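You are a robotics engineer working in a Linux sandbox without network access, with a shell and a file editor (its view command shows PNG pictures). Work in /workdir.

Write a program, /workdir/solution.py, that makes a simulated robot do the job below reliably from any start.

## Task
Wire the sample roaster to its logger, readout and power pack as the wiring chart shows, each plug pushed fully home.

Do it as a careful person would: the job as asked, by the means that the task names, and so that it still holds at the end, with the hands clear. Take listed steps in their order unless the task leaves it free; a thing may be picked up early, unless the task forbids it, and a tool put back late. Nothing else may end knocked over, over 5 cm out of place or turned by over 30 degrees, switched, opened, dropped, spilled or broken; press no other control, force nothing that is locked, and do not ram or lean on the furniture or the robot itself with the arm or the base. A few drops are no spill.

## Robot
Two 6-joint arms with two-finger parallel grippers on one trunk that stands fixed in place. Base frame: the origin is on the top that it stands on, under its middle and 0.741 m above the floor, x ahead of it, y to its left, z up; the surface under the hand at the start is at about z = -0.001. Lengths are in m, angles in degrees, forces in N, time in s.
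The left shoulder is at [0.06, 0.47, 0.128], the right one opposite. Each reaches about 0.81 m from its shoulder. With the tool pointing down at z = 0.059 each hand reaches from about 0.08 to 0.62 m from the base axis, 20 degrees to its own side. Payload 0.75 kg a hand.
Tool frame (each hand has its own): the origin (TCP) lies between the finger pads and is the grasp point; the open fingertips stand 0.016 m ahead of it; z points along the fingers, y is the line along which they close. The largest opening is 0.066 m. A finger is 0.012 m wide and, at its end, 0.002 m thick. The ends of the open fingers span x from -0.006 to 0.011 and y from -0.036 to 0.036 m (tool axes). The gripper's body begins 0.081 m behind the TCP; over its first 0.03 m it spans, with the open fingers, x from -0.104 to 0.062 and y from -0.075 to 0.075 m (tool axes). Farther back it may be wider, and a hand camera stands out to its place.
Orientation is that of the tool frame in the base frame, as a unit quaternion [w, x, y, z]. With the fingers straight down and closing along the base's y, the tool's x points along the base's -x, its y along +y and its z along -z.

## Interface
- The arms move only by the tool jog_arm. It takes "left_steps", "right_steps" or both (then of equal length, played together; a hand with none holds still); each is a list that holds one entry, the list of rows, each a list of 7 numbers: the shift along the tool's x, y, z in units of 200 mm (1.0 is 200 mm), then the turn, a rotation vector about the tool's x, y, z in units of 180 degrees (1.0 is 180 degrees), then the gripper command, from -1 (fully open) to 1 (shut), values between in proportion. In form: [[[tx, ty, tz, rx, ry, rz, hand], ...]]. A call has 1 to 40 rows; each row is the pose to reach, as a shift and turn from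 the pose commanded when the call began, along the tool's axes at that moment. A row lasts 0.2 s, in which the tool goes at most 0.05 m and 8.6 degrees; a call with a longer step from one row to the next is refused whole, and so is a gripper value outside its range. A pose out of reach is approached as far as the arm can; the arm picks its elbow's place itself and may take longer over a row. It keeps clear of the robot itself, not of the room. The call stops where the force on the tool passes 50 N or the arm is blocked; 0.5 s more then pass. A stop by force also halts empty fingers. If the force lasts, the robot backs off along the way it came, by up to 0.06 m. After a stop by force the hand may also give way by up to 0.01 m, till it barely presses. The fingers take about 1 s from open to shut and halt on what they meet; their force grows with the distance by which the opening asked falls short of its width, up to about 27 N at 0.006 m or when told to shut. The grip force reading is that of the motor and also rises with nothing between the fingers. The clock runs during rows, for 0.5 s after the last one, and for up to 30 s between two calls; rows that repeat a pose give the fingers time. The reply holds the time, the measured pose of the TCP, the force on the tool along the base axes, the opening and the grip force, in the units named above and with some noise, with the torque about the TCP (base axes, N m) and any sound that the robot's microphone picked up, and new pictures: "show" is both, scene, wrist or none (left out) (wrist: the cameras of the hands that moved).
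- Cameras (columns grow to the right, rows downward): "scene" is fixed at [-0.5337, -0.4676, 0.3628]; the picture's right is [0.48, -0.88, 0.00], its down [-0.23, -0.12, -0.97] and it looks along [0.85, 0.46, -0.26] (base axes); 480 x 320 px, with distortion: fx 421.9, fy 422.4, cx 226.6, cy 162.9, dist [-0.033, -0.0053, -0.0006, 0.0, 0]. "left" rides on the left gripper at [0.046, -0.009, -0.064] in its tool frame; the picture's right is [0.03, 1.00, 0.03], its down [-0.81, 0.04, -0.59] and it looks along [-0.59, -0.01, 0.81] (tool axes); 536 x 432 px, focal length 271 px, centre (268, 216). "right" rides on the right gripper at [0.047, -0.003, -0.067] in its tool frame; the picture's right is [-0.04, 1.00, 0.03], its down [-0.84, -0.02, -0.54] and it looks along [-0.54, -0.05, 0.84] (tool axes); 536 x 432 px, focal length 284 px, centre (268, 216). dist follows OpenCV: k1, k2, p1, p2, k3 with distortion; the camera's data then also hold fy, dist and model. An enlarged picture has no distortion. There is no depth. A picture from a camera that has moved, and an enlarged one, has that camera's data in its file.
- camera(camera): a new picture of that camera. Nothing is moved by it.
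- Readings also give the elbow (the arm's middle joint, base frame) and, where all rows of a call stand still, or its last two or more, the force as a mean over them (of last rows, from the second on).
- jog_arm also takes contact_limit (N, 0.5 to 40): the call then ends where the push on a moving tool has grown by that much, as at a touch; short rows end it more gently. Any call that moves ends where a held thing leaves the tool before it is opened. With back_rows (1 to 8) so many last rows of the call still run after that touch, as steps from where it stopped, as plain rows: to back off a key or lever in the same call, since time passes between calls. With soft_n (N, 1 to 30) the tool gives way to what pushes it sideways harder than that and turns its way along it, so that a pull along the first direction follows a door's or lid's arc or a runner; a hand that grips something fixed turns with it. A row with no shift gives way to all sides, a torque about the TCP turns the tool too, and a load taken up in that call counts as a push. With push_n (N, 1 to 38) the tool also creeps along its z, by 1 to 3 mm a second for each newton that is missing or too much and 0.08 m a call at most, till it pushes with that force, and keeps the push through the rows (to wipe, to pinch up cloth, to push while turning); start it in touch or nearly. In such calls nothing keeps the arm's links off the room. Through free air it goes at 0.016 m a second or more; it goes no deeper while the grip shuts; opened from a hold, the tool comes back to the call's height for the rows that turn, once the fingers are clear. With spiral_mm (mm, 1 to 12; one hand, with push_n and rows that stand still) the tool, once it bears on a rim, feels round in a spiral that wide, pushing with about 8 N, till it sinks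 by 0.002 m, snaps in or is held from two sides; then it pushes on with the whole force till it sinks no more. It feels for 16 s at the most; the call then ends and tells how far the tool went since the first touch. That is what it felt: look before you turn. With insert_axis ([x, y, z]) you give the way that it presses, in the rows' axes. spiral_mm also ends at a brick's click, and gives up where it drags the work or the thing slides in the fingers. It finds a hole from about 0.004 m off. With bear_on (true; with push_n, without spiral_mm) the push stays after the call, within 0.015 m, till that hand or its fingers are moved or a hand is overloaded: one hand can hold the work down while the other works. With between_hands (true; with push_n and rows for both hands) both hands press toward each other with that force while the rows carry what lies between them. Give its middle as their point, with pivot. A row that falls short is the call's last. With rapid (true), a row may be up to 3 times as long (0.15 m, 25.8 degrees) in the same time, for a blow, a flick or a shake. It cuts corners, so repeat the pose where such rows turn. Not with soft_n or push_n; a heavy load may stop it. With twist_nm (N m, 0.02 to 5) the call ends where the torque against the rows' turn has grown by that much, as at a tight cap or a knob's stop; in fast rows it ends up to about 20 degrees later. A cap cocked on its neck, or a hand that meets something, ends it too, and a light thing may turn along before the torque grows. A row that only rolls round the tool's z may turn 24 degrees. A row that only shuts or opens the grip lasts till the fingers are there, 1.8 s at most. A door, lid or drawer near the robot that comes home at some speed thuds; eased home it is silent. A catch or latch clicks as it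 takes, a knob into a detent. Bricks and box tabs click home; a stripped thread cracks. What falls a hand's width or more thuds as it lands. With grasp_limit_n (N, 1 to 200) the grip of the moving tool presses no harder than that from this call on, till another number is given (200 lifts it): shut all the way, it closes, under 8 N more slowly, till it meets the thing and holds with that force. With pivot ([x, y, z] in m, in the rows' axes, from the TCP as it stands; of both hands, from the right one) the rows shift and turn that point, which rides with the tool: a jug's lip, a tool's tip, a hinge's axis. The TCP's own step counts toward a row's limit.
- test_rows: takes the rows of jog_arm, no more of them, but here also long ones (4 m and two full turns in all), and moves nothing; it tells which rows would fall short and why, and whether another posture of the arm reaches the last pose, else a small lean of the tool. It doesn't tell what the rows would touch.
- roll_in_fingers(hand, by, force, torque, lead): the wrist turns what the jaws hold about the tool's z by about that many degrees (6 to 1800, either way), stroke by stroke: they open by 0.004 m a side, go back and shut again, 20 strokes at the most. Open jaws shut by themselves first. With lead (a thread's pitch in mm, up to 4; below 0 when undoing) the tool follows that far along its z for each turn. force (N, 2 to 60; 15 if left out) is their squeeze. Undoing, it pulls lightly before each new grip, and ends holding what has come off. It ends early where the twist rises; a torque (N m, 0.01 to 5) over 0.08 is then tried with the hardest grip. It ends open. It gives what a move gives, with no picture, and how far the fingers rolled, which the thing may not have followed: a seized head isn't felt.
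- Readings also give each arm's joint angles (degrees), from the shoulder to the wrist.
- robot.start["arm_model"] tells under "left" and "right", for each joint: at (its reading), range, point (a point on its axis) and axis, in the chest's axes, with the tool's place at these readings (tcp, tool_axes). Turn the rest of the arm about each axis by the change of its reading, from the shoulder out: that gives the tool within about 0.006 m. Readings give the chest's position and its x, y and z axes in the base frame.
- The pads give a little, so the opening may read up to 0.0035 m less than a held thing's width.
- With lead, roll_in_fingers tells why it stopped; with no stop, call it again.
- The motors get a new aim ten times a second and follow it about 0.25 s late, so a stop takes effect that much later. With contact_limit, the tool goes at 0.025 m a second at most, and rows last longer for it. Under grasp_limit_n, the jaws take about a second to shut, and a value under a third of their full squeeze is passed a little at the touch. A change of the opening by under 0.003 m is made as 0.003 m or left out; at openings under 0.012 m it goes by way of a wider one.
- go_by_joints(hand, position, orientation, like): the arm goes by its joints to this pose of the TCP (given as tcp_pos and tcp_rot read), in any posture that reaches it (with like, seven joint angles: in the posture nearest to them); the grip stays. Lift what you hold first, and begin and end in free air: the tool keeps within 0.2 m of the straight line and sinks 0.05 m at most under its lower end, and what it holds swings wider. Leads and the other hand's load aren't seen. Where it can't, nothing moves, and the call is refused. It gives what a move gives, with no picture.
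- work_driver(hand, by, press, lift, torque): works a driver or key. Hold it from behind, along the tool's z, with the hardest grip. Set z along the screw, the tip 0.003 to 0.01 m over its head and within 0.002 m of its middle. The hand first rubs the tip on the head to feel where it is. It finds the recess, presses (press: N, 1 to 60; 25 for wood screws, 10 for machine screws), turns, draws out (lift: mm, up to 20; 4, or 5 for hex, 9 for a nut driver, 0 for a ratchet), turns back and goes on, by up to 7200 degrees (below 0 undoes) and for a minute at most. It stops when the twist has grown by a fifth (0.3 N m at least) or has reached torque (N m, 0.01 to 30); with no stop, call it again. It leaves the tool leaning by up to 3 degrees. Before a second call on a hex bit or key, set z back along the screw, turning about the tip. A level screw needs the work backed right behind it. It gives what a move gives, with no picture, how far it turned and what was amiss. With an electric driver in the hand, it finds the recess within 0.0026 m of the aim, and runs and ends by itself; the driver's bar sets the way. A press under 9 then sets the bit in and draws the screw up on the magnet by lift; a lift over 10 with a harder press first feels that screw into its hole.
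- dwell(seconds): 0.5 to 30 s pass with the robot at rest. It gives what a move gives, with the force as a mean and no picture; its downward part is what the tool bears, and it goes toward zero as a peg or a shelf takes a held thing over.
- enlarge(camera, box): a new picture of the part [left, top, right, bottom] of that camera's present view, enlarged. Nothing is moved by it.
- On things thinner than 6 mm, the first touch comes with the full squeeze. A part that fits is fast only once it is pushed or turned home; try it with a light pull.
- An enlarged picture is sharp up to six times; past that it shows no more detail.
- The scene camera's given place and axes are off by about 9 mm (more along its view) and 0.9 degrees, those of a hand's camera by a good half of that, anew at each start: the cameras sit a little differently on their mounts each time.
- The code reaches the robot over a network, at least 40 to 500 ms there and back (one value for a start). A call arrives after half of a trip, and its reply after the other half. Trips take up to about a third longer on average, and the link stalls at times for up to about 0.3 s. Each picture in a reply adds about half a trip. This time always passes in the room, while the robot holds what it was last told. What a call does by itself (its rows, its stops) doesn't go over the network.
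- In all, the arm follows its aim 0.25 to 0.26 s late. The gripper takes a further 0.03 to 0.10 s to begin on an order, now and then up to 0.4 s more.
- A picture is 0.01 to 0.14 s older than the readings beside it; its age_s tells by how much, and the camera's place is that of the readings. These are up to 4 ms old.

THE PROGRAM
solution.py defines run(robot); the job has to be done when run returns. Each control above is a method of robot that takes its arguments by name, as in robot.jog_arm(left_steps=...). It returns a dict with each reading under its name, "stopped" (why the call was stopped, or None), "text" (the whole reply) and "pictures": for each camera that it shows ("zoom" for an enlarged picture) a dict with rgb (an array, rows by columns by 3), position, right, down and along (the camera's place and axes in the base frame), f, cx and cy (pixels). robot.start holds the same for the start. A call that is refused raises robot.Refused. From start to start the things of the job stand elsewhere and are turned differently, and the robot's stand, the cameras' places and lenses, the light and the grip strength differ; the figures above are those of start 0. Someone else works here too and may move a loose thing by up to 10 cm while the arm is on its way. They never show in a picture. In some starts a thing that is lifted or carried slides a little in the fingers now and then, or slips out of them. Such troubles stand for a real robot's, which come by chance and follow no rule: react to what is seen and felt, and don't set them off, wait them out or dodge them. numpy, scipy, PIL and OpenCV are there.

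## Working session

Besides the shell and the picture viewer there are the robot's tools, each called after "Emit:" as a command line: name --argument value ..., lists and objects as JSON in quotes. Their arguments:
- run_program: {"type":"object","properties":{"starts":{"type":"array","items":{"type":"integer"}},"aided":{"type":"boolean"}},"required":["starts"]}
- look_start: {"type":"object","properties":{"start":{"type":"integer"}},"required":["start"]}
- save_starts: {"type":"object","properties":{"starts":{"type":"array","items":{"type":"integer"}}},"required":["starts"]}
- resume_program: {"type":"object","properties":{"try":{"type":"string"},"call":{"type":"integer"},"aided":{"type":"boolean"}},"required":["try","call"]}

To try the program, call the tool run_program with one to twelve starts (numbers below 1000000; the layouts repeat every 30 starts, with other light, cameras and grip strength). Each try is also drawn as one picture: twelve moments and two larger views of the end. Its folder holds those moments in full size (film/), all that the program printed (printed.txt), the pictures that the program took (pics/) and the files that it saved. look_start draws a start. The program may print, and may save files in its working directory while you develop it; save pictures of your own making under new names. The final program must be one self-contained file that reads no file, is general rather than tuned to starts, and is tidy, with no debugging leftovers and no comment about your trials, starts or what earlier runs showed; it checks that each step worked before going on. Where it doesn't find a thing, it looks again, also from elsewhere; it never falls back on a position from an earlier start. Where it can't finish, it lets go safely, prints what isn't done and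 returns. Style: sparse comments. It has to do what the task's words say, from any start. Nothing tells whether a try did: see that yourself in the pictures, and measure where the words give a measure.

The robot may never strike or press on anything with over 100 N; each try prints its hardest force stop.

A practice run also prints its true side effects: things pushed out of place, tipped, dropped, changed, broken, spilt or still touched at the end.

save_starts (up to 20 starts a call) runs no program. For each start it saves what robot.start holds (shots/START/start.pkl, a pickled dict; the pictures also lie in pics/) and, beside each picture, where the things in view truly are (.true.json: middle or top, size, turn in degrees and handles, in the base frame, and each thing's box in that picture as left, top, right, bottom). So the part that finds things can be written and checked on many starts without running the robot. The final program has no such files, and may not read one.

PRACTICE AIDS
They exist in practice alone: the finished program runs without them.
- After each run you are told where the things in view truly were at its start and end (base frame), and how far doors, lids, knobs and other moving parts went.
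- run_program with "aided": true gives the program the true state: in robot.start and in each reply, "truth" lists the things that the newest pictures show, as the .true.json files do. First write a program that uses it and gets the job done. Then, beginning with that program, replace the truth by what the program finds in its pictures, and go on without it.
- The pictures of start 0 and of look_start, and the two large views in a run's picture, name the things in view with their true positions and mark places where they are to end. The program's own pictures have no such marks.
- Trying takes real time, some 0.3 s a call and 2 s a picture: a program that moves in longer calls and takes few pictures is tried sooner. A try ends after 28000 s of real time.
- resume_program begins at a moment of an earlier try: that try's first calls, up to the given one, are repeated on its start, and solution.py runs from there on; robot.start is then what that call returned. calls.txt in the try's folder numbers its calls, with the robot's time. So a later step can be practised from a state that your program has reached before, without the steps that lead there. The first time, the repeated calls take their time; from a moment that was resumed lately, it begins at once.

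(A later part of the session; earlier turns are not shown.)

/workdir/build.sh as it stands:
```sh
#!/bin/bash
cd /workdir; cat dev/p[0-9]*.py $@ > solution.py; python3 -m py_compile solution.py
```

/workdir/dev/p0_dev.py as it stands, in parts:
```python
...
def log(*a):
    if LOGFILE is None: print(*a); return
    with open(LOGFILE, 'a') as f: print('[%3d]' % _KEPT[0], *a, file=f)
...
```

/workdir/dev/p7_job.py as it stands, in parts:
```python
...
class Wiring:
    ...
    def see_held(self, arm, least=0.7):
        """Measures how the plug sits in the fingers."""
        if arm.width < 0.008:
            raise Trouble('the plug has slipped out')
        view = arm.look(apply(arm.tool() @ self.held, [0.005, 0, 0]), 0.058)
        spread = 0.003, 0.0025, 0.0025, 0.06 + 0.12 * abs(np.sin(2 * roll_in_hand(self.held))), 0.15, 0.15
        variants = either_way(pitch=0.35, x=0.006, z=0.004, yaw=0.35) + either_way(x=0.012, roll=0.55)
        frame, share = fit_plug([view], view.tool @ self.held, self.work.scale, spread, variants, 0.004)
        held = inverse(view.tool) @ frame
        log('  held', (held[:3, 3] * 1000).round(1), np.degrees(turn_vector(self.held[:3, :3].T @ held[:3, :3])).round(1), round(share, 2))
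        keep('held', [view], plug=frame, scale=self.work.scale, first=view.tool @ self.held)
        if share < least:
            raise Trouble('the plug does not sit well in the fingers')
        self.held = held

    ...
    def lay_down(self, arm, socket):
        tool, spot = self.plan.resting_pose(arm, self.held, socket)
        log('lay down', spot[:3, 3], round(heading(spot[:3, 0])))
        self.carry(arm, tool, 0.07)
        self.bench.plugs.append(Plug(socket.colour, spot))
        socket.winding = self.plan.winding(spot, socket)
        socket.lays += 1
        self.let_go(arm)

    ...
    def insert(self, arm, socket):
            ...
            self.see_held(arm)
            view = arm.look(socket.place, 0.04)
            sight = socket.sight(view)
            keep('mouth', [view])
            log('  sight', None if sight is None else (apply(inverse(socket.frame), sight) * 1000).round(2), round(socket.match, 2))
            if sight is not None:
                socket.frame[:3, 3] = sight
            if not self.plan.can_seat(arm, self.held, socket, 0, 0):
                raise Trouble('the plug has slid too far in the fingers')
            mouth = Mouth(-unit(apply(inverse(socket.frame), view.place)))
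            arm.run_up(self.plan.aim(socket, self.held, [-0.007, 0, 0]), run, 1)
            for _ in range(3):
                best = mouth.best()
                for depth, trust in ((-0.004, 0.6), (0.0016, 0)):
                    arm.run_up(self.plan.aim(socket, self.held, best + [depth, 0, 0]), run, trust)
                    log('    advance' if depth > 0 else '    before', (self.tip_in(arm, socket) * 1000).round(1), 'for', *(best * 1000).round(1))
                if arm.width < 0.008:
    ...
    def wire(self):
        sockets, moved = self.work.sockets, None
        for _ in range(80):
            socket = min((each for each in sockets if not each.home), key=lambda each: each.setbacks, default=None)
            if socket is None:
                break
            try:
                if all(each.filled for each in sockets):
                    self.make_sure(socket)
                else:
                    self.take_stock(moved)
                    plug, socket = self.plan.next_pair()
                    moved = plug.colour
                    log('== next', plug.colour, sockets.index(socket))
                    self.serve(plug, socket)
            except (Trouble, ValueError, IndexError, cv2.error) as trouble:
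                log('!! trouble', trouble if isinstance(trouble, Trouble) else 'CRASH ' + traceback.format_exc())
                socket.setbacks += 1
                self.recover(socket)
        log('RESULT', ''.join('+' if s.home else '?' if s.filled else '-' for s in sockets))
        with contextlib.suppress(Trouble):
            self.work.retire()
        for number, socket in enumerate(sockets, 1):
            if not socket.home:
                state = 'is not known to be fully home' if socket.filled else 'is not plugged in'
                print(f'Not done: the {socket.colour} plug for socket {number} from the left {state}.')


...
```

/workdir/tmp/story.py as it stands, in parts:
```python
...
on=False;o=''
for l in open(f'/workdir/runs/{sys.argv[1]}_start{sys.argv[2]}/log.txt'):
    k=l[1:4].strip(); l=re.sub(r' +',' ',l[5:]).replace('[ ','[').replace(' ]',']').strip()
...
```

View /workdir/tmp/m.png

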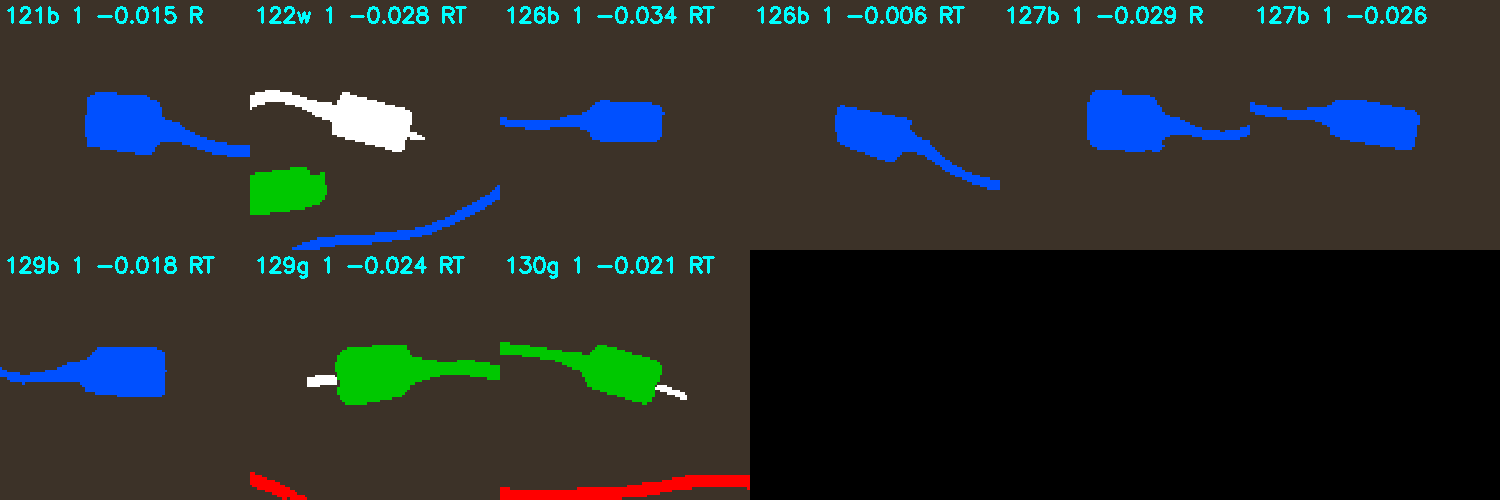

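```bash
cd /workdir && ./build.sh dev/zdev.py && rm -rf old/dev_v4a && cp -r dev old/dev_v4a
```

```text
(no output)
```

Emit:
run_program --starts '[132,133,134,135,136,137,138,139,140,141,142,143]' --aided true

```text
start 132: the program ran to its end; ended at 850 s after 476 calls; force stops 0; side effects: none; picture: runs/020_start132/film.png
truly, at the start (base frame, m): red lead middle [0.304, 0.047, 0.001]; red plug middle [0.386, 0.243, 0.004], turned -61.0 degrees; red plug middle [0.199, -0.148, 0.004], turned 130.0 degrees; yellow lead middle [0.208, 0.084, 0.0]; yellow plug middle [0.291, 0.301, 0.004], turned -34.0 degrees; green lead middle [0.375, -0.104, 0.0]; green plug middle [0.39, 0.073, 0.004], turned 20.0 degrees; green plug middle [0.328, -0.271, 0.004], turned -172.0 degrees; blue lead middle [0.312, -0.199, 0.0]; blue plug middle [0.326, -0.03, 0.004], turned -5.0 degrees; blue plug middle [0.25, -0.342, 0.004], turned 121.0 degrees; white lead middle [0.28, -0.055, 0.0]; white plug middle [0.271, 0.138, 0.004], turned -11.0 degrees; white plug middle [0.277, -0.246, 0.004], turned 160.0 degrees; wiring chart middle [0.553, -0.203, 0.164], turned -102.0 degrees; tube cap middle [0.339, 0.345, 0.006], turned -111.0 degrees
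truly, at the end (base frame, m): red lead middle [0.32, 0.109, 0.011]; red plug middle [0.451, 0.222, 0.03], turned -100.0 degrees; red plug middle [0.401, -0.039, 0.03], turned -100.0 degrees; yellow lead middle [0.312, 0.071, 0.012]; yellow plug middle [0.441, 0.17, 0.03], turned -100.0 degrees; yellow plug middle [0.394, -0.081, 0.03], turned -100.0 degrees; green lead middle [0.323, 0.076, 0.013]; green plug middle [0.432, 0.118, 0.03], turned -100.0 degrees; green plug middle [0.409, 0.002, 0.03], turned -100.0 degrees; blue lead middle [0.292, -0.205, 0.012]; blue plug middle [0.383, -0.123, 0.03], turned -97.0 degrees; blue plug middle [0.354, -0.287, 0.03], turned -100.0 degrees; white lead middle [0.27, -0.276, 0.012]; white plug middle [0.377, -0.163, 0.03], turned -101.0 degrees; white plug middle [0.332, -0.415, 0.03], turned -100.0 degrees; tube cap middle [0.265, 0.428, 0.006], turned -126.0 degrees

start 133: the program ran to its end; ended at 1419 s after 717 calls; force stops 3, the hardest at 57 N; side effects: none; picture: runs/020_start133/film.png
truly, at the start (base frame, m): red lead middle [0.35, 0.009, -0.007]; red plug middle [0.36, 0.242, -0.004], turned -1.0 degrees; red plug middle [0.319, -0.221, -0.003], turned 164.0 degrees; yellow lead middle [0.157, -0.119, -0.008]; yellow plug middle [0.108, 0.108, -0.004], turned 14.0 degrees; yellow plug middle [0.206, -0.342, -0.004], turned -145.0 degrees; green lead middle [0.46, -0.047, -0.008]; green plug middle [0.456, 0.146, -0.004], turned -3.0 degrees; green plug middle [0.453, -0.238, -0.004], turned 162.0 degrees; blue lead middle [0.392, -0.134, -0.008]; blue plug middle [0.383, 0.036, -0.004], turned 3.0 degrees; blue plug middle [0.399, -0.305, -0.004], turned -177.0 degrees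; white lead middle [0.323, -0.24, -0.008]; white plug middle [0.327, -0.042, -0.004], turned 8.0 degrees; white plug middle [0.303, -0.436, -0.004], turned -164.0 degrees; wiring chart middle [0.649, -0.105, 0.153], turned -85.0 degrees
truly, at the end (base frame, m): red lead middle [0.349, 0.119, 0.003]; red plug middle [0.462, -0.008, 0.021], turned -86.0 degrees; yellow lead middle [0.35, 0.079, 0.004]; yellow plug middle [0.451, 0.206, 0.022], turned -86.0 degrees; yellow plug middle [0.465, -0.049, 0.022], turned -86.0 degrees; green lead middle [0.368, 0.064, 0.009]; green plug middle [0.459, 0.032, 0.021], turned 95.0 degrees; green plug middle [0.455, 0.155, 0.022], turned 94.0 degrees; blue lead middle [0.389, -0.181, 0.007]; blue plug middle [0.466, -0.089, 0.021], turned -86.0 degrees; blue plug middle [0.478, -0.258, 0.021], turned -86.0 degrees; white lead middle [0.394, -0.269, 0.006]; white plug middle [0.469, -0.13, 0.022], turned -87.0 degrees; white plug middle [0.488, -0.388, 0.021], turned -86.0 degrees; tube cap middle [0.233, 0.359, -0.003], turned -130.0 degrees; tube cap middle [0.289, 0.498, -0.003], turned -48.0 degrees

start 134: the program ran to its end; ended at 934 s after 516 calls; force stops 3, the hardest at 54 N; side effects: none; picture: runs/020_start134/film.png
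truly, at the start (base frame, m): red lead middle [0.272, -0.131, 0.002]; red plug middle [0.336, 0.092, 0.006], turned -11.0 degrees; red plug middle [0.222, -0.356, 0.006], turned -179.0 degrees; yellow lead middle [0.192, -0.037, 0.002]; yellow plug middle [0.217, 0.183, 0.006], turned 15.0 degrees; yellow plug middle [0.081, -0.235, 0.006], turned 154.0 degrees; green lead middle [0.367, -0.017, 0.002]; green plug middle [0.41, 0.172, 0.006], turned -13.0 degrees; green plug middle [0.323, -0.208, 0.006], turned 167.0 degrees; blue lead middle [0.36, -0.123, 0.004]; blue plug middle [0.347, 0.049, 0.006], turned 0.0 degrees; blue plug middle [0.359, -0.293, 0.006], turned 170.0 degrees; white lead middle [0.265, -0.024, 0.003]; white plug middle [0.33, 0.159, 0.006], turned -34.0 degrees; white plug middle [0.27, -0.223, 0.007], turned -173.0 degrees; wiring chart middle [0.564, -0.194, 0.166], turned -101.0 degrees
truly, at the end (base frame, m): red lead middle [0.321, 0.114, 0.014]; red plug middle [0.449, 0.225, 0.034], turned -100.0 degrees; red plug middle [0.401, -0.036, 0.034], turned -100.0 degrees; yellow lead middle [0.31, 0.07, 0.015]; yellow plug middle [0.439, 0.171, 0.034], turned -100.0 degrees; yellow plug middle [0.393, -0.08, 0.034], turned -100.0 degrees; green lead middle [0.345, 0.106, 0.017]; green plug middle [0.429, 0.118, 0.034], turned -101.0 degrees; green plug middle [0.409, 0.007, 0.034], turned -100.0 degrees; blue lead middle [0.285, -0.191, 0.016]; blue plug middle [0.383, -0.122, 0.034], turned -100.0 degrees; blue plug middle [0.354, -0.286, 0.033], turned -100.0 degrees; white lead middle [0.267, -0.272, 0.016]; white plug middle [0.376, -0.165, 0.034], turned -100.0 degrees; white plug middle [0.331, -0.414, 0.033], turned -100.0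 degrees; tube cap middle [0.252, 0.508, 0.007], turned -147.0 degrees

start 135: the program ran to its end; ended at 890 s after 434 calls; force stops 0; side effects: none; picture: runs/020_start135/film.png
truly, at the start (base frame, m): red lead middle [0.317, 0.159, -0.002]; red plug middle [0.424, 0.363, 0.002], turned -24.0 degrees; red plug middle [0.302, -0.045, 0.002], turned -133.0 degrees; yellow lead middle [0.155, -0.028, -0.002]; yellow plug middle [0.172, 0.186, 0.002], turned -44.0 degrees; yellow plug middle [0.113, -0.23, 0.002], turned 128.0 degrees; green lead middle [0.385, 0.062, -0.001]; green plug middle [0.423, 0.251, 0.002], turned -22.0 degrees; green plug middle [0.378, -0.131, 0.002], turned 179.0 degrees; blue lead middle [0.362, -0.068, 0.0]; blue plug middle [0.431, 0.09, 0.002], turned -23.0 degrees; blue plug middle [0.277, -0.216, 0.002], turned 143.0 degrees; white lead middle [0.343, -0.174, -0.001]; white plug middle [0.33, 0.024, 0.002], turned 8.0 degrees; white plug middle [0.282, -0.356, 0.002], turned 138.0 degrees; wiring chart middle [0.619, -0.075, 0.147], turned -94.0 degrees
truly, at the end (base frame, m): red lead middle [0.34, 0.182, 0.01]; red plug middle [0.451, 0.305, 0.028], turned -92.0 degrees; red plug middle [0.441, 0.04, 0.028], turned -91.0 degrees; yellow lead middle [0.337, 0.133, 0.009]; yellow plug middle [0.45, 0.252, 0.028], turned -92.0 degrees; yellow plug middle [0.44, -0.003, 0.028], turned -92.0 degrees; green lead middle [0.344, 0.144, 0.011]; green plug middle [0.448, 0.199, 0.028], turned -92.0 degrees; green plug middle [0.443, 0.082, 0.028], turned -92.0 degrees; blue lead middle [0.354, -0.116, 0.012]; blue plug middle [0.437, -0.045, 0.028], turned -92.0 degrees; blue plug middle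 [0.432, -0.213, 0.028], turned -91.0 degrees; white lead middle [0.348, -0.21, 0.009]; white plug middle [0.436, -0.087, 0.029], turned -93.0 degrees; white plug middle [0.429, -0.342, 0.028], turned -92.0 degrees; tube cap middle [0.299, 0.409, 0.003], turned -108.0 degrees

start 136: the program ran to its end; ended at 743 s after 423 calls; force stops 0; side effects: none; picture: runs/020_start136/film.png
truly, at the start (base frame, m): red lead middle [0.321, -0.066, -0.004]; red plug middle [0.348, 0.16, 0.0], turned -25.0 degrees; red plug middle [0.306, -0.292, 0.0], turned 153.0 degrees; yellow lead middle [0.22, -0.002, -0.004]; yellow plug middle [0.231, 0.226, 0.0], turned -17.0 degrees; yellow plug middle [0.182, -0.211, 0.0], turned 124.0 degrees; green lead middle [0.412, -0.052, -0.004]; green plug middle [0.454, 0.13, 0.0], turned 0.0 degrees; green plug middle [0.415, -0.2, 0.0], turned -128.0 degrees; blue lead middle [0.347, -0.132, -0.001]; blue plug middle [0.405, 0.025, 0.0], turned -24.0 degrees; blue plug middle [0.348, -0.297, 0.001], turned -162.0 degrees; white lead middle [0.251, -0.204, -0.004]; white plug middle [0.283, -0.005, 0.0], turned -9.0 degrees; white plug middle [0.219, -0.404, 0.0], turned 171.0 degrees; wiring chart middle [0.62, -0.148, 0.149], turned -100.0 degrees
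truly, at the end (base frame, m): red lead middle [0.362, 0.136, 0.008]; red plug middle [0.488, 0.251, 0.027], turned -98.0 degrees; yellow lead middle [0.354, 0.089, 0.008]; yellow plug middle [0.48, 0.198, 0.027], turned -98.0 degrees; yellow plug middle [0.443, -0.055, 0.027], turned -98.0 degrees; green lead middle [0.367, 0.103, 0.01]; green plug middle [0.473, 0.145, 0.027], turned -98.0 degrees; green plug middle [0.455, 0.03, 0.027], turned -98.0 degrees; blue lead middle [0.34, -0.168, 0.01]; blue plug middle [0.435, -0.097, 0.027], turned -98.0 degrees; blue plug middle [0.412, -0.262, 0.027], turned -98.0 degrees; white lead middle [0.325, -0.258, 0.012]; white plug middle [0.429, -0.139, 0.027], turned -98.0 degrees; white plug middle [0.394, -0.391, 0.027], turned -98.0 degrees; tube cap middle [0.282, 0.382, 0.001], turned -103.0 degrees; tube cap middle [0.37, 0.384, 0.001], turned -93.0 degrees

start 137: the program ran to its end; ended at 909 s after 509 calls; force stops 1, the hardest at 52 N; side effects: none; picture: runs/020_start137/film.png
truly, at the start (base frame, m): red lead middle [0.262, 0.023, 0.001]; red plug middle [0.218, 0.233, 0.005], turned 52.0 degrees; red plug middle [0.22, -0.204, 0.005], turned 173.0 degrees; yellow lead middle [0.085, 0.034, 0.001]; yellow plug middle [0.149, 0.246, 0.005], turned -43.0 degrees; yellow plug middle [0.149, -0.17, 0.005], turned -132.0 degrees; green lead middle [0.365, -0.033, 0.001]; green plug middle [0.387, 0.155, 0.005], turned 1.0 degrees; green plug middle [0.327, -0.221, 0.005], turned 165.0 degrees; blue lead middle [0.288, -0.133, 0.001]; blue plug middle [0.319, 0.035, 0.005], turned -5.0 degrees; blue plug middle [0.243, -0.293, 0.005], turned -179.0 degrees; white lead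 middle [0.245, -0.089, 0.004]; white plug middle [0.199, 0.079, 0.005], turned 51.0 degrees; white plug middle [0.185, -0.269, 0.005], turned 163.0 degrees; wiring chart middle [0.554, -0.176, 0.165], turned -98.0 degrees
truly, at the end (base frame, m): red lead middle [0.303, 0.121, 0.013]; red plug middle [0.429, 0.237, 0.031], turned -98.0 degrees; red plug middle [0.39, -0.025, 0.031], turned -98.0 degrees; yellow lead middle [0.295, 0.075, 0.013]; yellow plug middle [0.422, 0.185, 0.031], turned -98.0 degrees; yellow plug middle [0.384, -0.067, 0.031], turned -98.0 degrees; green lead middle [0.308, 0.095, 0.014]; green plug middle [0.414, 0.133, 0.031], turned -98.0 degrees; green plug middle [0.396, 0.017, 0.031], turned -98.0 degrees; blue lead middle [0.283, -0.178, 0.014]; blue plug middle [0.376, -0.109, 0.031], turned -98.0 degrees; blue plug middle [0.353, -0.275, 0.031], turned -97.0 degrees; white lead middle [0.268, -0.273, 0.014]; white plug middle [0.371, -0.151, 0.032], turned -98.0 degrees; white plug middle [0.336, -0.404, 0.031], turned -98.0 degrees; tube cap middle [0.198, 0.412, 0.006], turned -43.0 degrees

start 138: the program ran to its end; ended at 963 s after 494 calls; force stops 0; side effects: none; picture: runs/020_start138/film.png
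truly, at the start (base frame, m): red lead middle [0.299, -0.057, -0.002]; red plug middle [0.339, 0.152, 0.001], turned -41.0 degrees; red plug middle [0.332, -0.282, 0.001], turned 177.0 degrees; yellow lead middle [0.233, -0.09, -0.001]; yellow plug middle [0.353, 0.092, 0.001], turned -65.0 degrees; yellow plug middle [0.101, -0.261, 0.001], turned 126.0 degrees; green lead middle [0.363, -0.009, -0.003]; green plug middle [0.45, 0.14, 0.001], turned -50.0 degrees; green plug middle [0.38, -0.181, 0.001], turned 173.0 degrees; blue lead middle [0.3, -0.212, -0.002]; blue plug middle [0.394, -0.074, 0.002], turned -44.0 degrees; blue plug middle [0.258, -0.374, 0.001], turned 170.0 degrees; white lead middle [0.219, -0.237, -0.003]; white plug middle [0.208, -0.04, 0.001], turned -13.0 degrees; white plug middle [0.195, -0.431, 0.001], turned 169.0 degrees; wiring chart middle [0.554, -0.27, 0.15], turned -105.0 degrees
truly, at the end (base frame, m): red lead middle [0.339, 0.083, 0.009]; red plug middle [0.477, 0.191, 0.026], turned -104.0 degrees; red plug middle [0.408, -0.065, 0.027], turned -104.0 degrees; yellow lead middle [0.325, 0.041, 0.008]; yellow plug middle [0.465, 0.141, 0.026], turned -104.0 degrees; yellow plug middle [0.398, -0.105, 0.026], turned -104.0 degrees; green lead middle [0.338, 0.057, 0.011]; green plug middle [0.452, 0.091, 0.027], turned -104.0 degrees; green plug middle [0.419, -0.025, 0.027], turned -104.0 degrees; blue lead middle [0.285, -0.206, 0.011]; blue plug middle [0.386, -0.145, 0.027], turned -104.0 degrees; blue plug middle [0.344, -0.308, 0.026], turned -105.0 degrees; white lead middle [0.264, -0.291, 0.01]; white plug middle [0.376, -0.185, 0.027], turned -104.0 degrees; white plug middle [0.313, -0.434, 0.026], turned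 -105.0 degrees; wiring chart middle [0.554, -0.27, 0.15], turned -105.0 degrees

start 139: the program ran to its end; ended at 861 s after 497 calls; force stops 2, the hardest at 51 N; side effects: none; picture: runs/020_start139/film.png
truly, at the start (base frame, m): red lead middle [0.261, 0.042, -0.003]; red plug middle [0.341, 0.244, 0.001], turned -52.0 degrees; red plug middle [0.223, -0.187, 0.001], turned 172.0 degrees; yellow lead middle [0.306, -0.108, -0.002]; yellow plug middle [0.354, 0.118, 0.001], turned -3.0 degrees; yellow plug middle [0.251, -0.335, 0.001], turned 168.0 degrees; green lead middle [0.313, -0.073, -0.003]; green plug middle [0.32, 0.12, 0.001], turned -7.0 degrees; green plug middle [0.303, -0.267, 0.001], turned 172.0 degrees; blue lead middle [0.329, -0.195, -0.001]; blue plug middle [0.292, -0.031, 0.002], turned 16.0 degrees; blue plug middle [0.335, -0.356, 0.001], turned 167.0 degrees; white lead middle [0.154, -0.029, -0.003]; white plug middle [0.076, 0.149, 0.001], turned 46.0 degrees; white plug middle [0.21, -0.219, 0.001], turned -151.0 degrees; wiring chart middle [0.582, -0.2, 0.157], turned -96.0 degrees
truly, at the end (base frame, m): red lead middle [0.321, 0.119, 0.01]; red plug middle [0.441, 0.237, 0.028], turned -96.0 degrees; red plug middle [0.411, -0.027, 0.028], turned -96.0 degrees; yellow lead middle [0.312, 0.068, 0.009]; yellow plug middle [0.435, 0.183, 0.028], turned -96.0 degrees; yellow plug middle [0.406, -0.07, 0.028], turned -96.0 degrees; green lead middle [0.321, 0.08, 0.01]; green plug middle [0.43, 0.13, 0.028], turned -97.0 degrees; green plug middle [0.416, 0.015, 0.028], turned -96.0 degrees; blue lead middle [0.308, -0.188, 0.011]; blue plug middle [0.399, -0.112, 0.028], turned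 -96.0 degrees; blue plug middle [0.381, -0.278, 0.028], turned -96.0 degrees; white lead middle [0.295, -0.281, 0.012]; white plug middle [0.395, -0.155, 0.028], turned -96.0 degrees; white plug middle [0.368, -0.408, 0.028], turned -96.0 degrees; tube cap middle [0.312, 0.346, 0.002], turned -97.0 degrees

start 140: the program ran to its end; ended at 840 s after 490 calls; force stops 3, the hardest at 54 N; side effects: none; picture: runs/020_start140/film.png
truly, at the start (base frame, m): red lead middle [0.363, 0.022, -0.004]; red plug middle [0.45, 0.223, -0.001], turned -59.0 degrees; red plug middle [0.315, -0.206, 0.0], turned 168.0 degrees; yellow lead middle [0.286, 0.025, -0.005]; yellow plug middle [0.348, 0.236, -0.001], turned -47.0 degrees; yellow plug middle [0.21, -0.176, -0.001], turned 131.0 degrees; green lead middle [0.363, -0.103, -0.003]; green plug middle [0.33, 0.087, -0.001], turned 7.0 degrees; green plug middle [0.398, -0.294, -0.001], turned -172.0 degrees; blue lead middle [0.452, -0.256, -0.004]; blue plug middle [0.434, -0.088, -0.001], turned 17.0 degrees; blue plug middle [0.46, -0.425, -0.001], turned -167.0 degrees; white lead middle [0.333, -0.189, -0.005]; white plug middle [0.309, 0.01, -0.001], turned 2.0 degrees; white plug middle [0.374, -0.386, -0.001], turned -167.0 degrees; tube cap middle [0.396, 0.332, 0.0], turned -87.0 degrees
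truly, at the end (base frame, m): red lead middle [0.363, 0.082, 0.007]; red plug middle [0.466, -0.046, 0.025], turned -91.0 degrees; yellow lead middle [0.36, 0.044, 0.007]; yellow plug middle [0.472, 0.168, 0.025], turned -90.0 degrees; yellow plug middle [0.466, -0.087, 0.025], turned -91.0 degrees; green lead middle [0.371, 0.051, 0.007]; green plug middle [0.472, 0.116, 0.025], turned -91.0 degrees; green plug middle [0.466, -0.005, 0.025], turned -90.0 degrees; blue lead middle [0.38, -0.214, 0.009]; blue plug middle [0.463, -0.128, 0.025], turned -90.0 degrees; blue plug middle [0.462, -0.297, 0.025], turned -90.0 degrees; white lead middle [0.378, -0.302, 0.006]; white plug middle [0.463, -0.17, 0.025], turned -91.0 degrees; white plug middle [0.461, -0.427, 0.024], turned -91.0 degrees

start 141: the program ran to its end; ended at 837 s after 459 calls; force stops 0; side effects: none; picture: runs/020_start141/film.png
truly, at the start (base frame, m): red lead middle [0.361, 0.071, -0.007]; red plug middle [0.378, 0.303, -0.003], turned -2.0 degrees; red plug middle [0.348, -0.162, -0.003], turned 177.0 degrees; yellow lead middle [0.185, -0.043, -0.007]; yellow plug middle [0.223, 0.167, -0.003], turned 38.0 degrees; yellow plug middle [0.165, -0.261, -0.003], turned -157.0 degrees; green lead middle [0.392, -0.071, -0.005]; green plug middle [0.309, 0.104, -0.003], turned 29.0 degrees; green plug middle [0.446, -0.256, -0.002], turned -171.0 degrees; blue lead middle [0.437, -0.16, -0.006]; blue plug middle [0.446, 0.008, -0.003], turned -16.0 degrees; blue plug middle [0.478, -0.324, -0.003], turned -162.0 degrees; white lead middle [0.27, -0.171, -0.007]; white plug middle [0.24, 0.014, -0.003], turned -16.0 degrees; white plug middle [0.364, -0.343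, -0.003], turned -165.0 degrees; tube cap middle [0.3, 0.359, -0.002], turned -127.0 degrees
truly, at the end (base frame, m): red lead middle [0.33, 0.139, 0.008]; red plug middle [0.421, 0.265, 0.023], turned -83.0 degrees; red plug middle [0.449, 0.001, 0.024], turned -84.0 degrees; yellow lead middle [0.333, 0.083, 0.005]; yellow plug middle [0.427, 0.212, 0.023], turned -83.0 degrees; yellow plug middle [0.454, -0.041, 0.024], turned -83.0 degrees; green lead middle [0.352, 0.063, 0.007]; green plug middle [0.433, 0.16, 0.023], turned -84.0 degrees; green plug middle [0.444, 0.043, 0.023], turned -83.0 degrees; blue lead middle [0.383, -0.176, 0.006]; blue plug middle [0.456, -0.084, 0.023], turned -83.0 degrees; blue plug middle [0.475, -0.25, 0.023], turned -83.0 degrees; white lead middle [0.393, -0.269, 0.007]; white plug middle [0.461, -0.126, 0.024], turned -83.0 degrees; white plug middle [0.49, -0.379, 0.023], turned -84.0 degrees; tube cap middle [0.303, 0.373, -0.002], turned -107.0 degrees

start 142: the program ran to its end; ended at 894 s after 477 calls; force stops 0; side effects: none; picture: runs/020_start142/film.png
truly, at the start (base frame, m): red lead middle [0.278, 0.121, -0.007]; red plug middle [0.385, 0.297, -0.003], turned -81.0 degrees; red plug middle [0.271, -0.108, -0.003], turned -171.0 degrees; yellow lead middle [0.189, 0.037, -0.007]; yellow plug middle [0.217, -0.19, -0.003], turned -158.0 degrees; green lead middle [0.324, -0.066, -0.007]; green plug middle [0.383, 0.119, -0.003], turned -17.0 degrees; green plug middle [0.266, -0.252, -0.003], turned 163.0 degrees; blue lead middle [0.382, -0.181, -0.007]; blue plug middle [0.382, -0.013, -0.003], turned -5.0 degrees; blue plug middle [0.405, -0.347, -0.003], turned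 -179.0 degrees; white lead middle [0.365, -0.161, -0.004]; white plug middle [0.305, 0.017, -0.002], turned 47.0 degrees; white plug middle [0.311, -0.34, -0.003], turned 135.0 degrees; wiring chart middle [0.605, -0.152, 0.157], turned -94.0 degrees; tube cap middle [0.435, 0.366, -0.002], turned -98.0 degrees
truly, at the end (base frame, m): red lead middle [0.338, 0.14, 0.005]; red plug middle [0.452, 0.252, 0.023], turned -94.0 degrees; red plug middle [0.431, -0.012, 0.024], turned -94.0 degrees; yellow lead middle [0.334, 0.092, 0.006]; yellow plug middle [0.449, 0.2, 0.024], turned -94.0 degrees; yellow plug middle [0.428, -0.055, 0.024], turned -94.0 degrees; green lead middle [0.339, 0.095, 0.006]; green plug middle [0.445, 0.147, 0.024], turned -94.0 degrees; green plug middle [0.434, 0.03, 0.024], turned -94.0 degrees; blue lead middle [0.334, -0.173, 0.006]; blue plug middle [0.411, -0.264, 0.024], turned -94.0 degrees; white lead middle [0.324, -0.265, 0.006]; white plug middle [0.42, -0.139, 0.024], turned -94.0 degrees; white plug middle [0.402, -0.393, 0.023], turned -95.0 degrees; tube cap middle [0.208, 0.4, -0.002], turned -96.0 degrees; tube cap middle [0.199, 0.46, -0.002], turned -131.0 degrees

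start 143: the program ran to its end; ended at 2190 s after 1131 calls; force stops 0; side effects: none; picture: runs/020_start143/film.png
truly, at the start (base frame, m): red lead middle [0.283, -0.054, -0.007]; red plug middle [0.27, -0.288, -0.003], turned 177.0 degrees; yellow lead middle [0.167, -0.106, -0.007]; yellow plug middle [0.149, 0.123, -0.003], turned 5.0 degrees; green lead middle [0.374, -0.125, -0.007]; green plug middle [0.317, 0.052, -0.003], turned 38.0 degrees; green plug middle [0.371, -0.317, -0.003], turned -179.0 degrees; blue lead middle [0.319, -0.23, -0.005]; blue plug middle [0.33, -0.058, -0.003], turned -3.0 degrees; blue plug middle [0.309, -0.401, -0.002], turned 178.0 degrees; white lead middle [0.31, -0.309, -0.006]; white plug middle [0.243, -0.12, -0.003], turned 17.0 degrees; white plug middle [0.388, -0.496, -0.003], turned -160.0 degrees; tube cap middle [0.376, 0.361, -0.001], turned -96.0 degrees; tube cap middle [0.455, 0.351, -0.001], turned -102.0 degrees; slate display stand middle [0.437, 0.616, 0.007], turned -89.0 degrees
truly, at the end (base frame, m): red lead middle [0.32, 0.027, 0.006]; red plug middle [0.43, 0.153, 0.024], turned -91.0 degrees; red plug middle [0.424, -0.113, 0.024], turned -91.0 degrees; yellow lead middle [0.317, -0.021, 0.006]; yellow plug middle [0.429, 0.099, 0.024], turned -91.0 degrees; yellow plug middle [0.423, -0.156, 0.024], turned -91.0 degrees; green lead middle [0.323, -0.014, 0.008]; green plug middle [0.428, 0.045, 0.024], turned -91.0 degrees; green plug middle [0.424, -0.07, 0.024], turned -91.0 degrees; blue lead middle [0.335, -0.292, 0.007]; blue plug middle [0.419, -0.2, 0.024], turned -87.0 degrees; blue plug middle [0.417, -0.366, 0.024], turned -91.0 degrees; white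 lead middle [0.341, -0.359, 0.005]; white plug middle [0.414, -0.496, 0.024], turned -91.0 degrees; white plug middle [0.419, -0.242, 0.024], turned 94.0 degrees; tube cap middle [0.166, 0.391, -0.001], turned -140.0 degrees
```

```bash
cd /workdir && cat > tmp/ov.py <<'E'
import sys,re,glob
# one-line overview per start: ov.py RUNNO [starts]
AB=[('the fingers do not hold the \w+ plug alone','notalone'),('the fingers do not hold the \w+ cord alone','cordalone'),('no hand can get at the \w+ plug','nohand'),('the \w+ plug is no longer where it was','gone'),('the \w+ plug does not lie as it seemed to','hoverfit'),('the fingers do not get down beside the \w+ plug','notdown'),('the (\w)\w+ arm did not get where it was sent',r'\1-notthere'),('what looked like a \w+ plug is none','none'),('the \w+ plug does not go in','notin'),('the plug does not sit well in the fingers','heldfit'),('the plug has slid too far in the fingers','slid')]
for d in sorted(glob.glob(f'/workdir/runs/{sys.argv[1]}_start*')):
    st=d.split('start')[1]
    if sys.argv[2:] and st not in sys.argv[2:]: continue
    o=st+':'
    for l in open(d+'/log.txt'):
        k=l[1:4].strip(); l=l[5:].strip()
        if l.startswith('== next'): o+=' '+l[8]+l[-1]
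        elif l.startswith('!!'):
            l=l.replace('!! trouble ','')
            for a,b in AB: l=re.sub(a,b,l)
            o+=f'[!{k} {l}]'
        elif l.startswith('~'): o+='[~'+k+('force' if 'force' in l else 'blocked' if 'blocked' in l else 'pop' if 'pop' in l else 'left' if 'left the tool' in l else 'reach' if 'reach' in l else l[8:80])+']'
        elif l.startswith('RESULT'): o+=' '+l[7:]
        elif l.startswith('survey'): o+='['+l+']'
        elif l.startswith('regrip'): o+='(body)' if '-0.005' in l else '(behind)'
        else:
            for a,b in (('lay down','L'),('rake','R'),('tow ','T'),('search','s'),('unplug','U'),('snare','^'),('sight None','?'),('advance','.')):
                if l.startswith(a): o+=b
    print(o)
E
python3 -W ignore tmp/ov.py 020
```

```text
132: g2L g2. g3.[~34blocked][~34blocked] r0. b8L b8. w9. w7^T r4..[~75blocked] y1[!82 slid]L y1. y5.[~98blocked] b6.[~105blocked] w7L w7.[~118blocked] ++++++++++
133:sss g2[!17 gone]sss r0.ssss r4.[~38force]s g2[!40 gone]sss g3Lsss b8.[~58force] b6^T b6^.[~70blocked] g3[!78 slid]L g3Rss g3R g3Rsss g3^T[!99 cordalone] g2[!107 slid]Ls g3R g3R g3L g3.[~129blocked]s w9Lsss g2.[~147blocked][~147blocked][~147blocked](behind)[~149blocked]sss y1L w9..[~165force] w7....[~175blocked] y1.. y5.[~190blocked] ++++++++++
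134: b8R b8R b8R b8Tss b8. b6.[~46blocked] g2.[~53force]sss g3T g3.[~66blocked] w9Lsss r0[!77 gone] r0?. r4.[~92blocked] w9..[~99force] w7.[~107blocked] y1.[~114force] y5.[~122blocked] ++++++++++
135:ss r0. b8L b8. b6.[~44blocked] g2. g3.[~59blocked] r4.[~66blocked]s w9. w7.[~82blocked] y1.s y5.[~98blocked] ++++++++++
136: b8..s b6.[~29blocked] g2R g2.s g3^T g3..[~53blocked] r0.ss r4.[~71blocked] w9. w7.[~86blocked] y1. y5.[~101blocked] ++++++++++
137: g2L g2. r0L g3.[~40blocked] b8. r0. b6.[~63blocked] r4.[~70blocked] w9..[~77force]s w7...?...?...[!90 notin]L w7.[~97blocked] y1.. y5.[~112blocked] ++++++++++
138: b8. w9T w9. b6^T g2[!40 gone]ss w7^T w7^T y1. w7^T y5.[~70blocked] w7.[~77blocked] r0. r4.[~92blocked] b6[~97left][!97 r-notthere]s b6..[~104blocked] g2. g3^T g3.[~123blocked] ++++++++++
139: b8.[~20force] r0. r4^.[~36blocked] b6.[~44blocked][~44blocked] g2.s y1T g3^T g3.[~69blocked] y1[!71 gone]sss w9.[~81force]sss w7.[~92blocked]sss y5.[~102blocked]ssssssssssss y1R y1T y1.. ++++++++++
140:s g2.[~21blocked][~21blocked][~21blocked](behind)[~23blocked][~23blocked] b8R b8R b8R b8.[~43force] g3^.[~51blocked] b6[!53 gone]ss r0. r4T r4.[~73blocked] w9.[~80force] w7.[~88blocked] b6....[~98blocked] y1.[~105force]ss y5.[~115blocked] ++++++++++
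141: g2L b8.s w9..s r0. g2.[~53blocked][~53blocked] g3^.[~62blocked] b6[!64 gone]s r4^T b6.[~75blocked] r4.[~82blocked] w7. y1. y5.[~105blocked][~105blocked] ++++++++++
142: b8R b8R b8R b8Tsss b8.s r0. b6.[~56blocked] w9. r4.[~71blocked] y1. y5.[~86blocked] g2. g3^T w7L g3..[~111blocked] w7..[~118blocked] ++++++++++
143:sss g2.[~23blocked] g3.[~31blocked] b8. w9^Lss w9Lsss b6.sss r0[!68 gone]sss r0Lsss r0.sss r4.[~99blocked]sss w9.sss y1.[~119blocked]ssss w7R w7R w7R w7R w7R w7R w7R w7R w7R w7R w7R w7R w7R w7R w7R w7R w7R w7R w7R w7R w7R w7Rss w7R w7R w7Rss w7Rss w7Rss w7R w7Rss w7Rss w7Rss w7Rss w7Rss w7R w7Rss w7Rss w7R w7R w7Rss w7Rss w7R w7R w7Rss w7Rss w7R w7R w7Rss w7R w7T[~304force][!304 r-notthere]s w7. y5L y5. b8. ++++++++++
```

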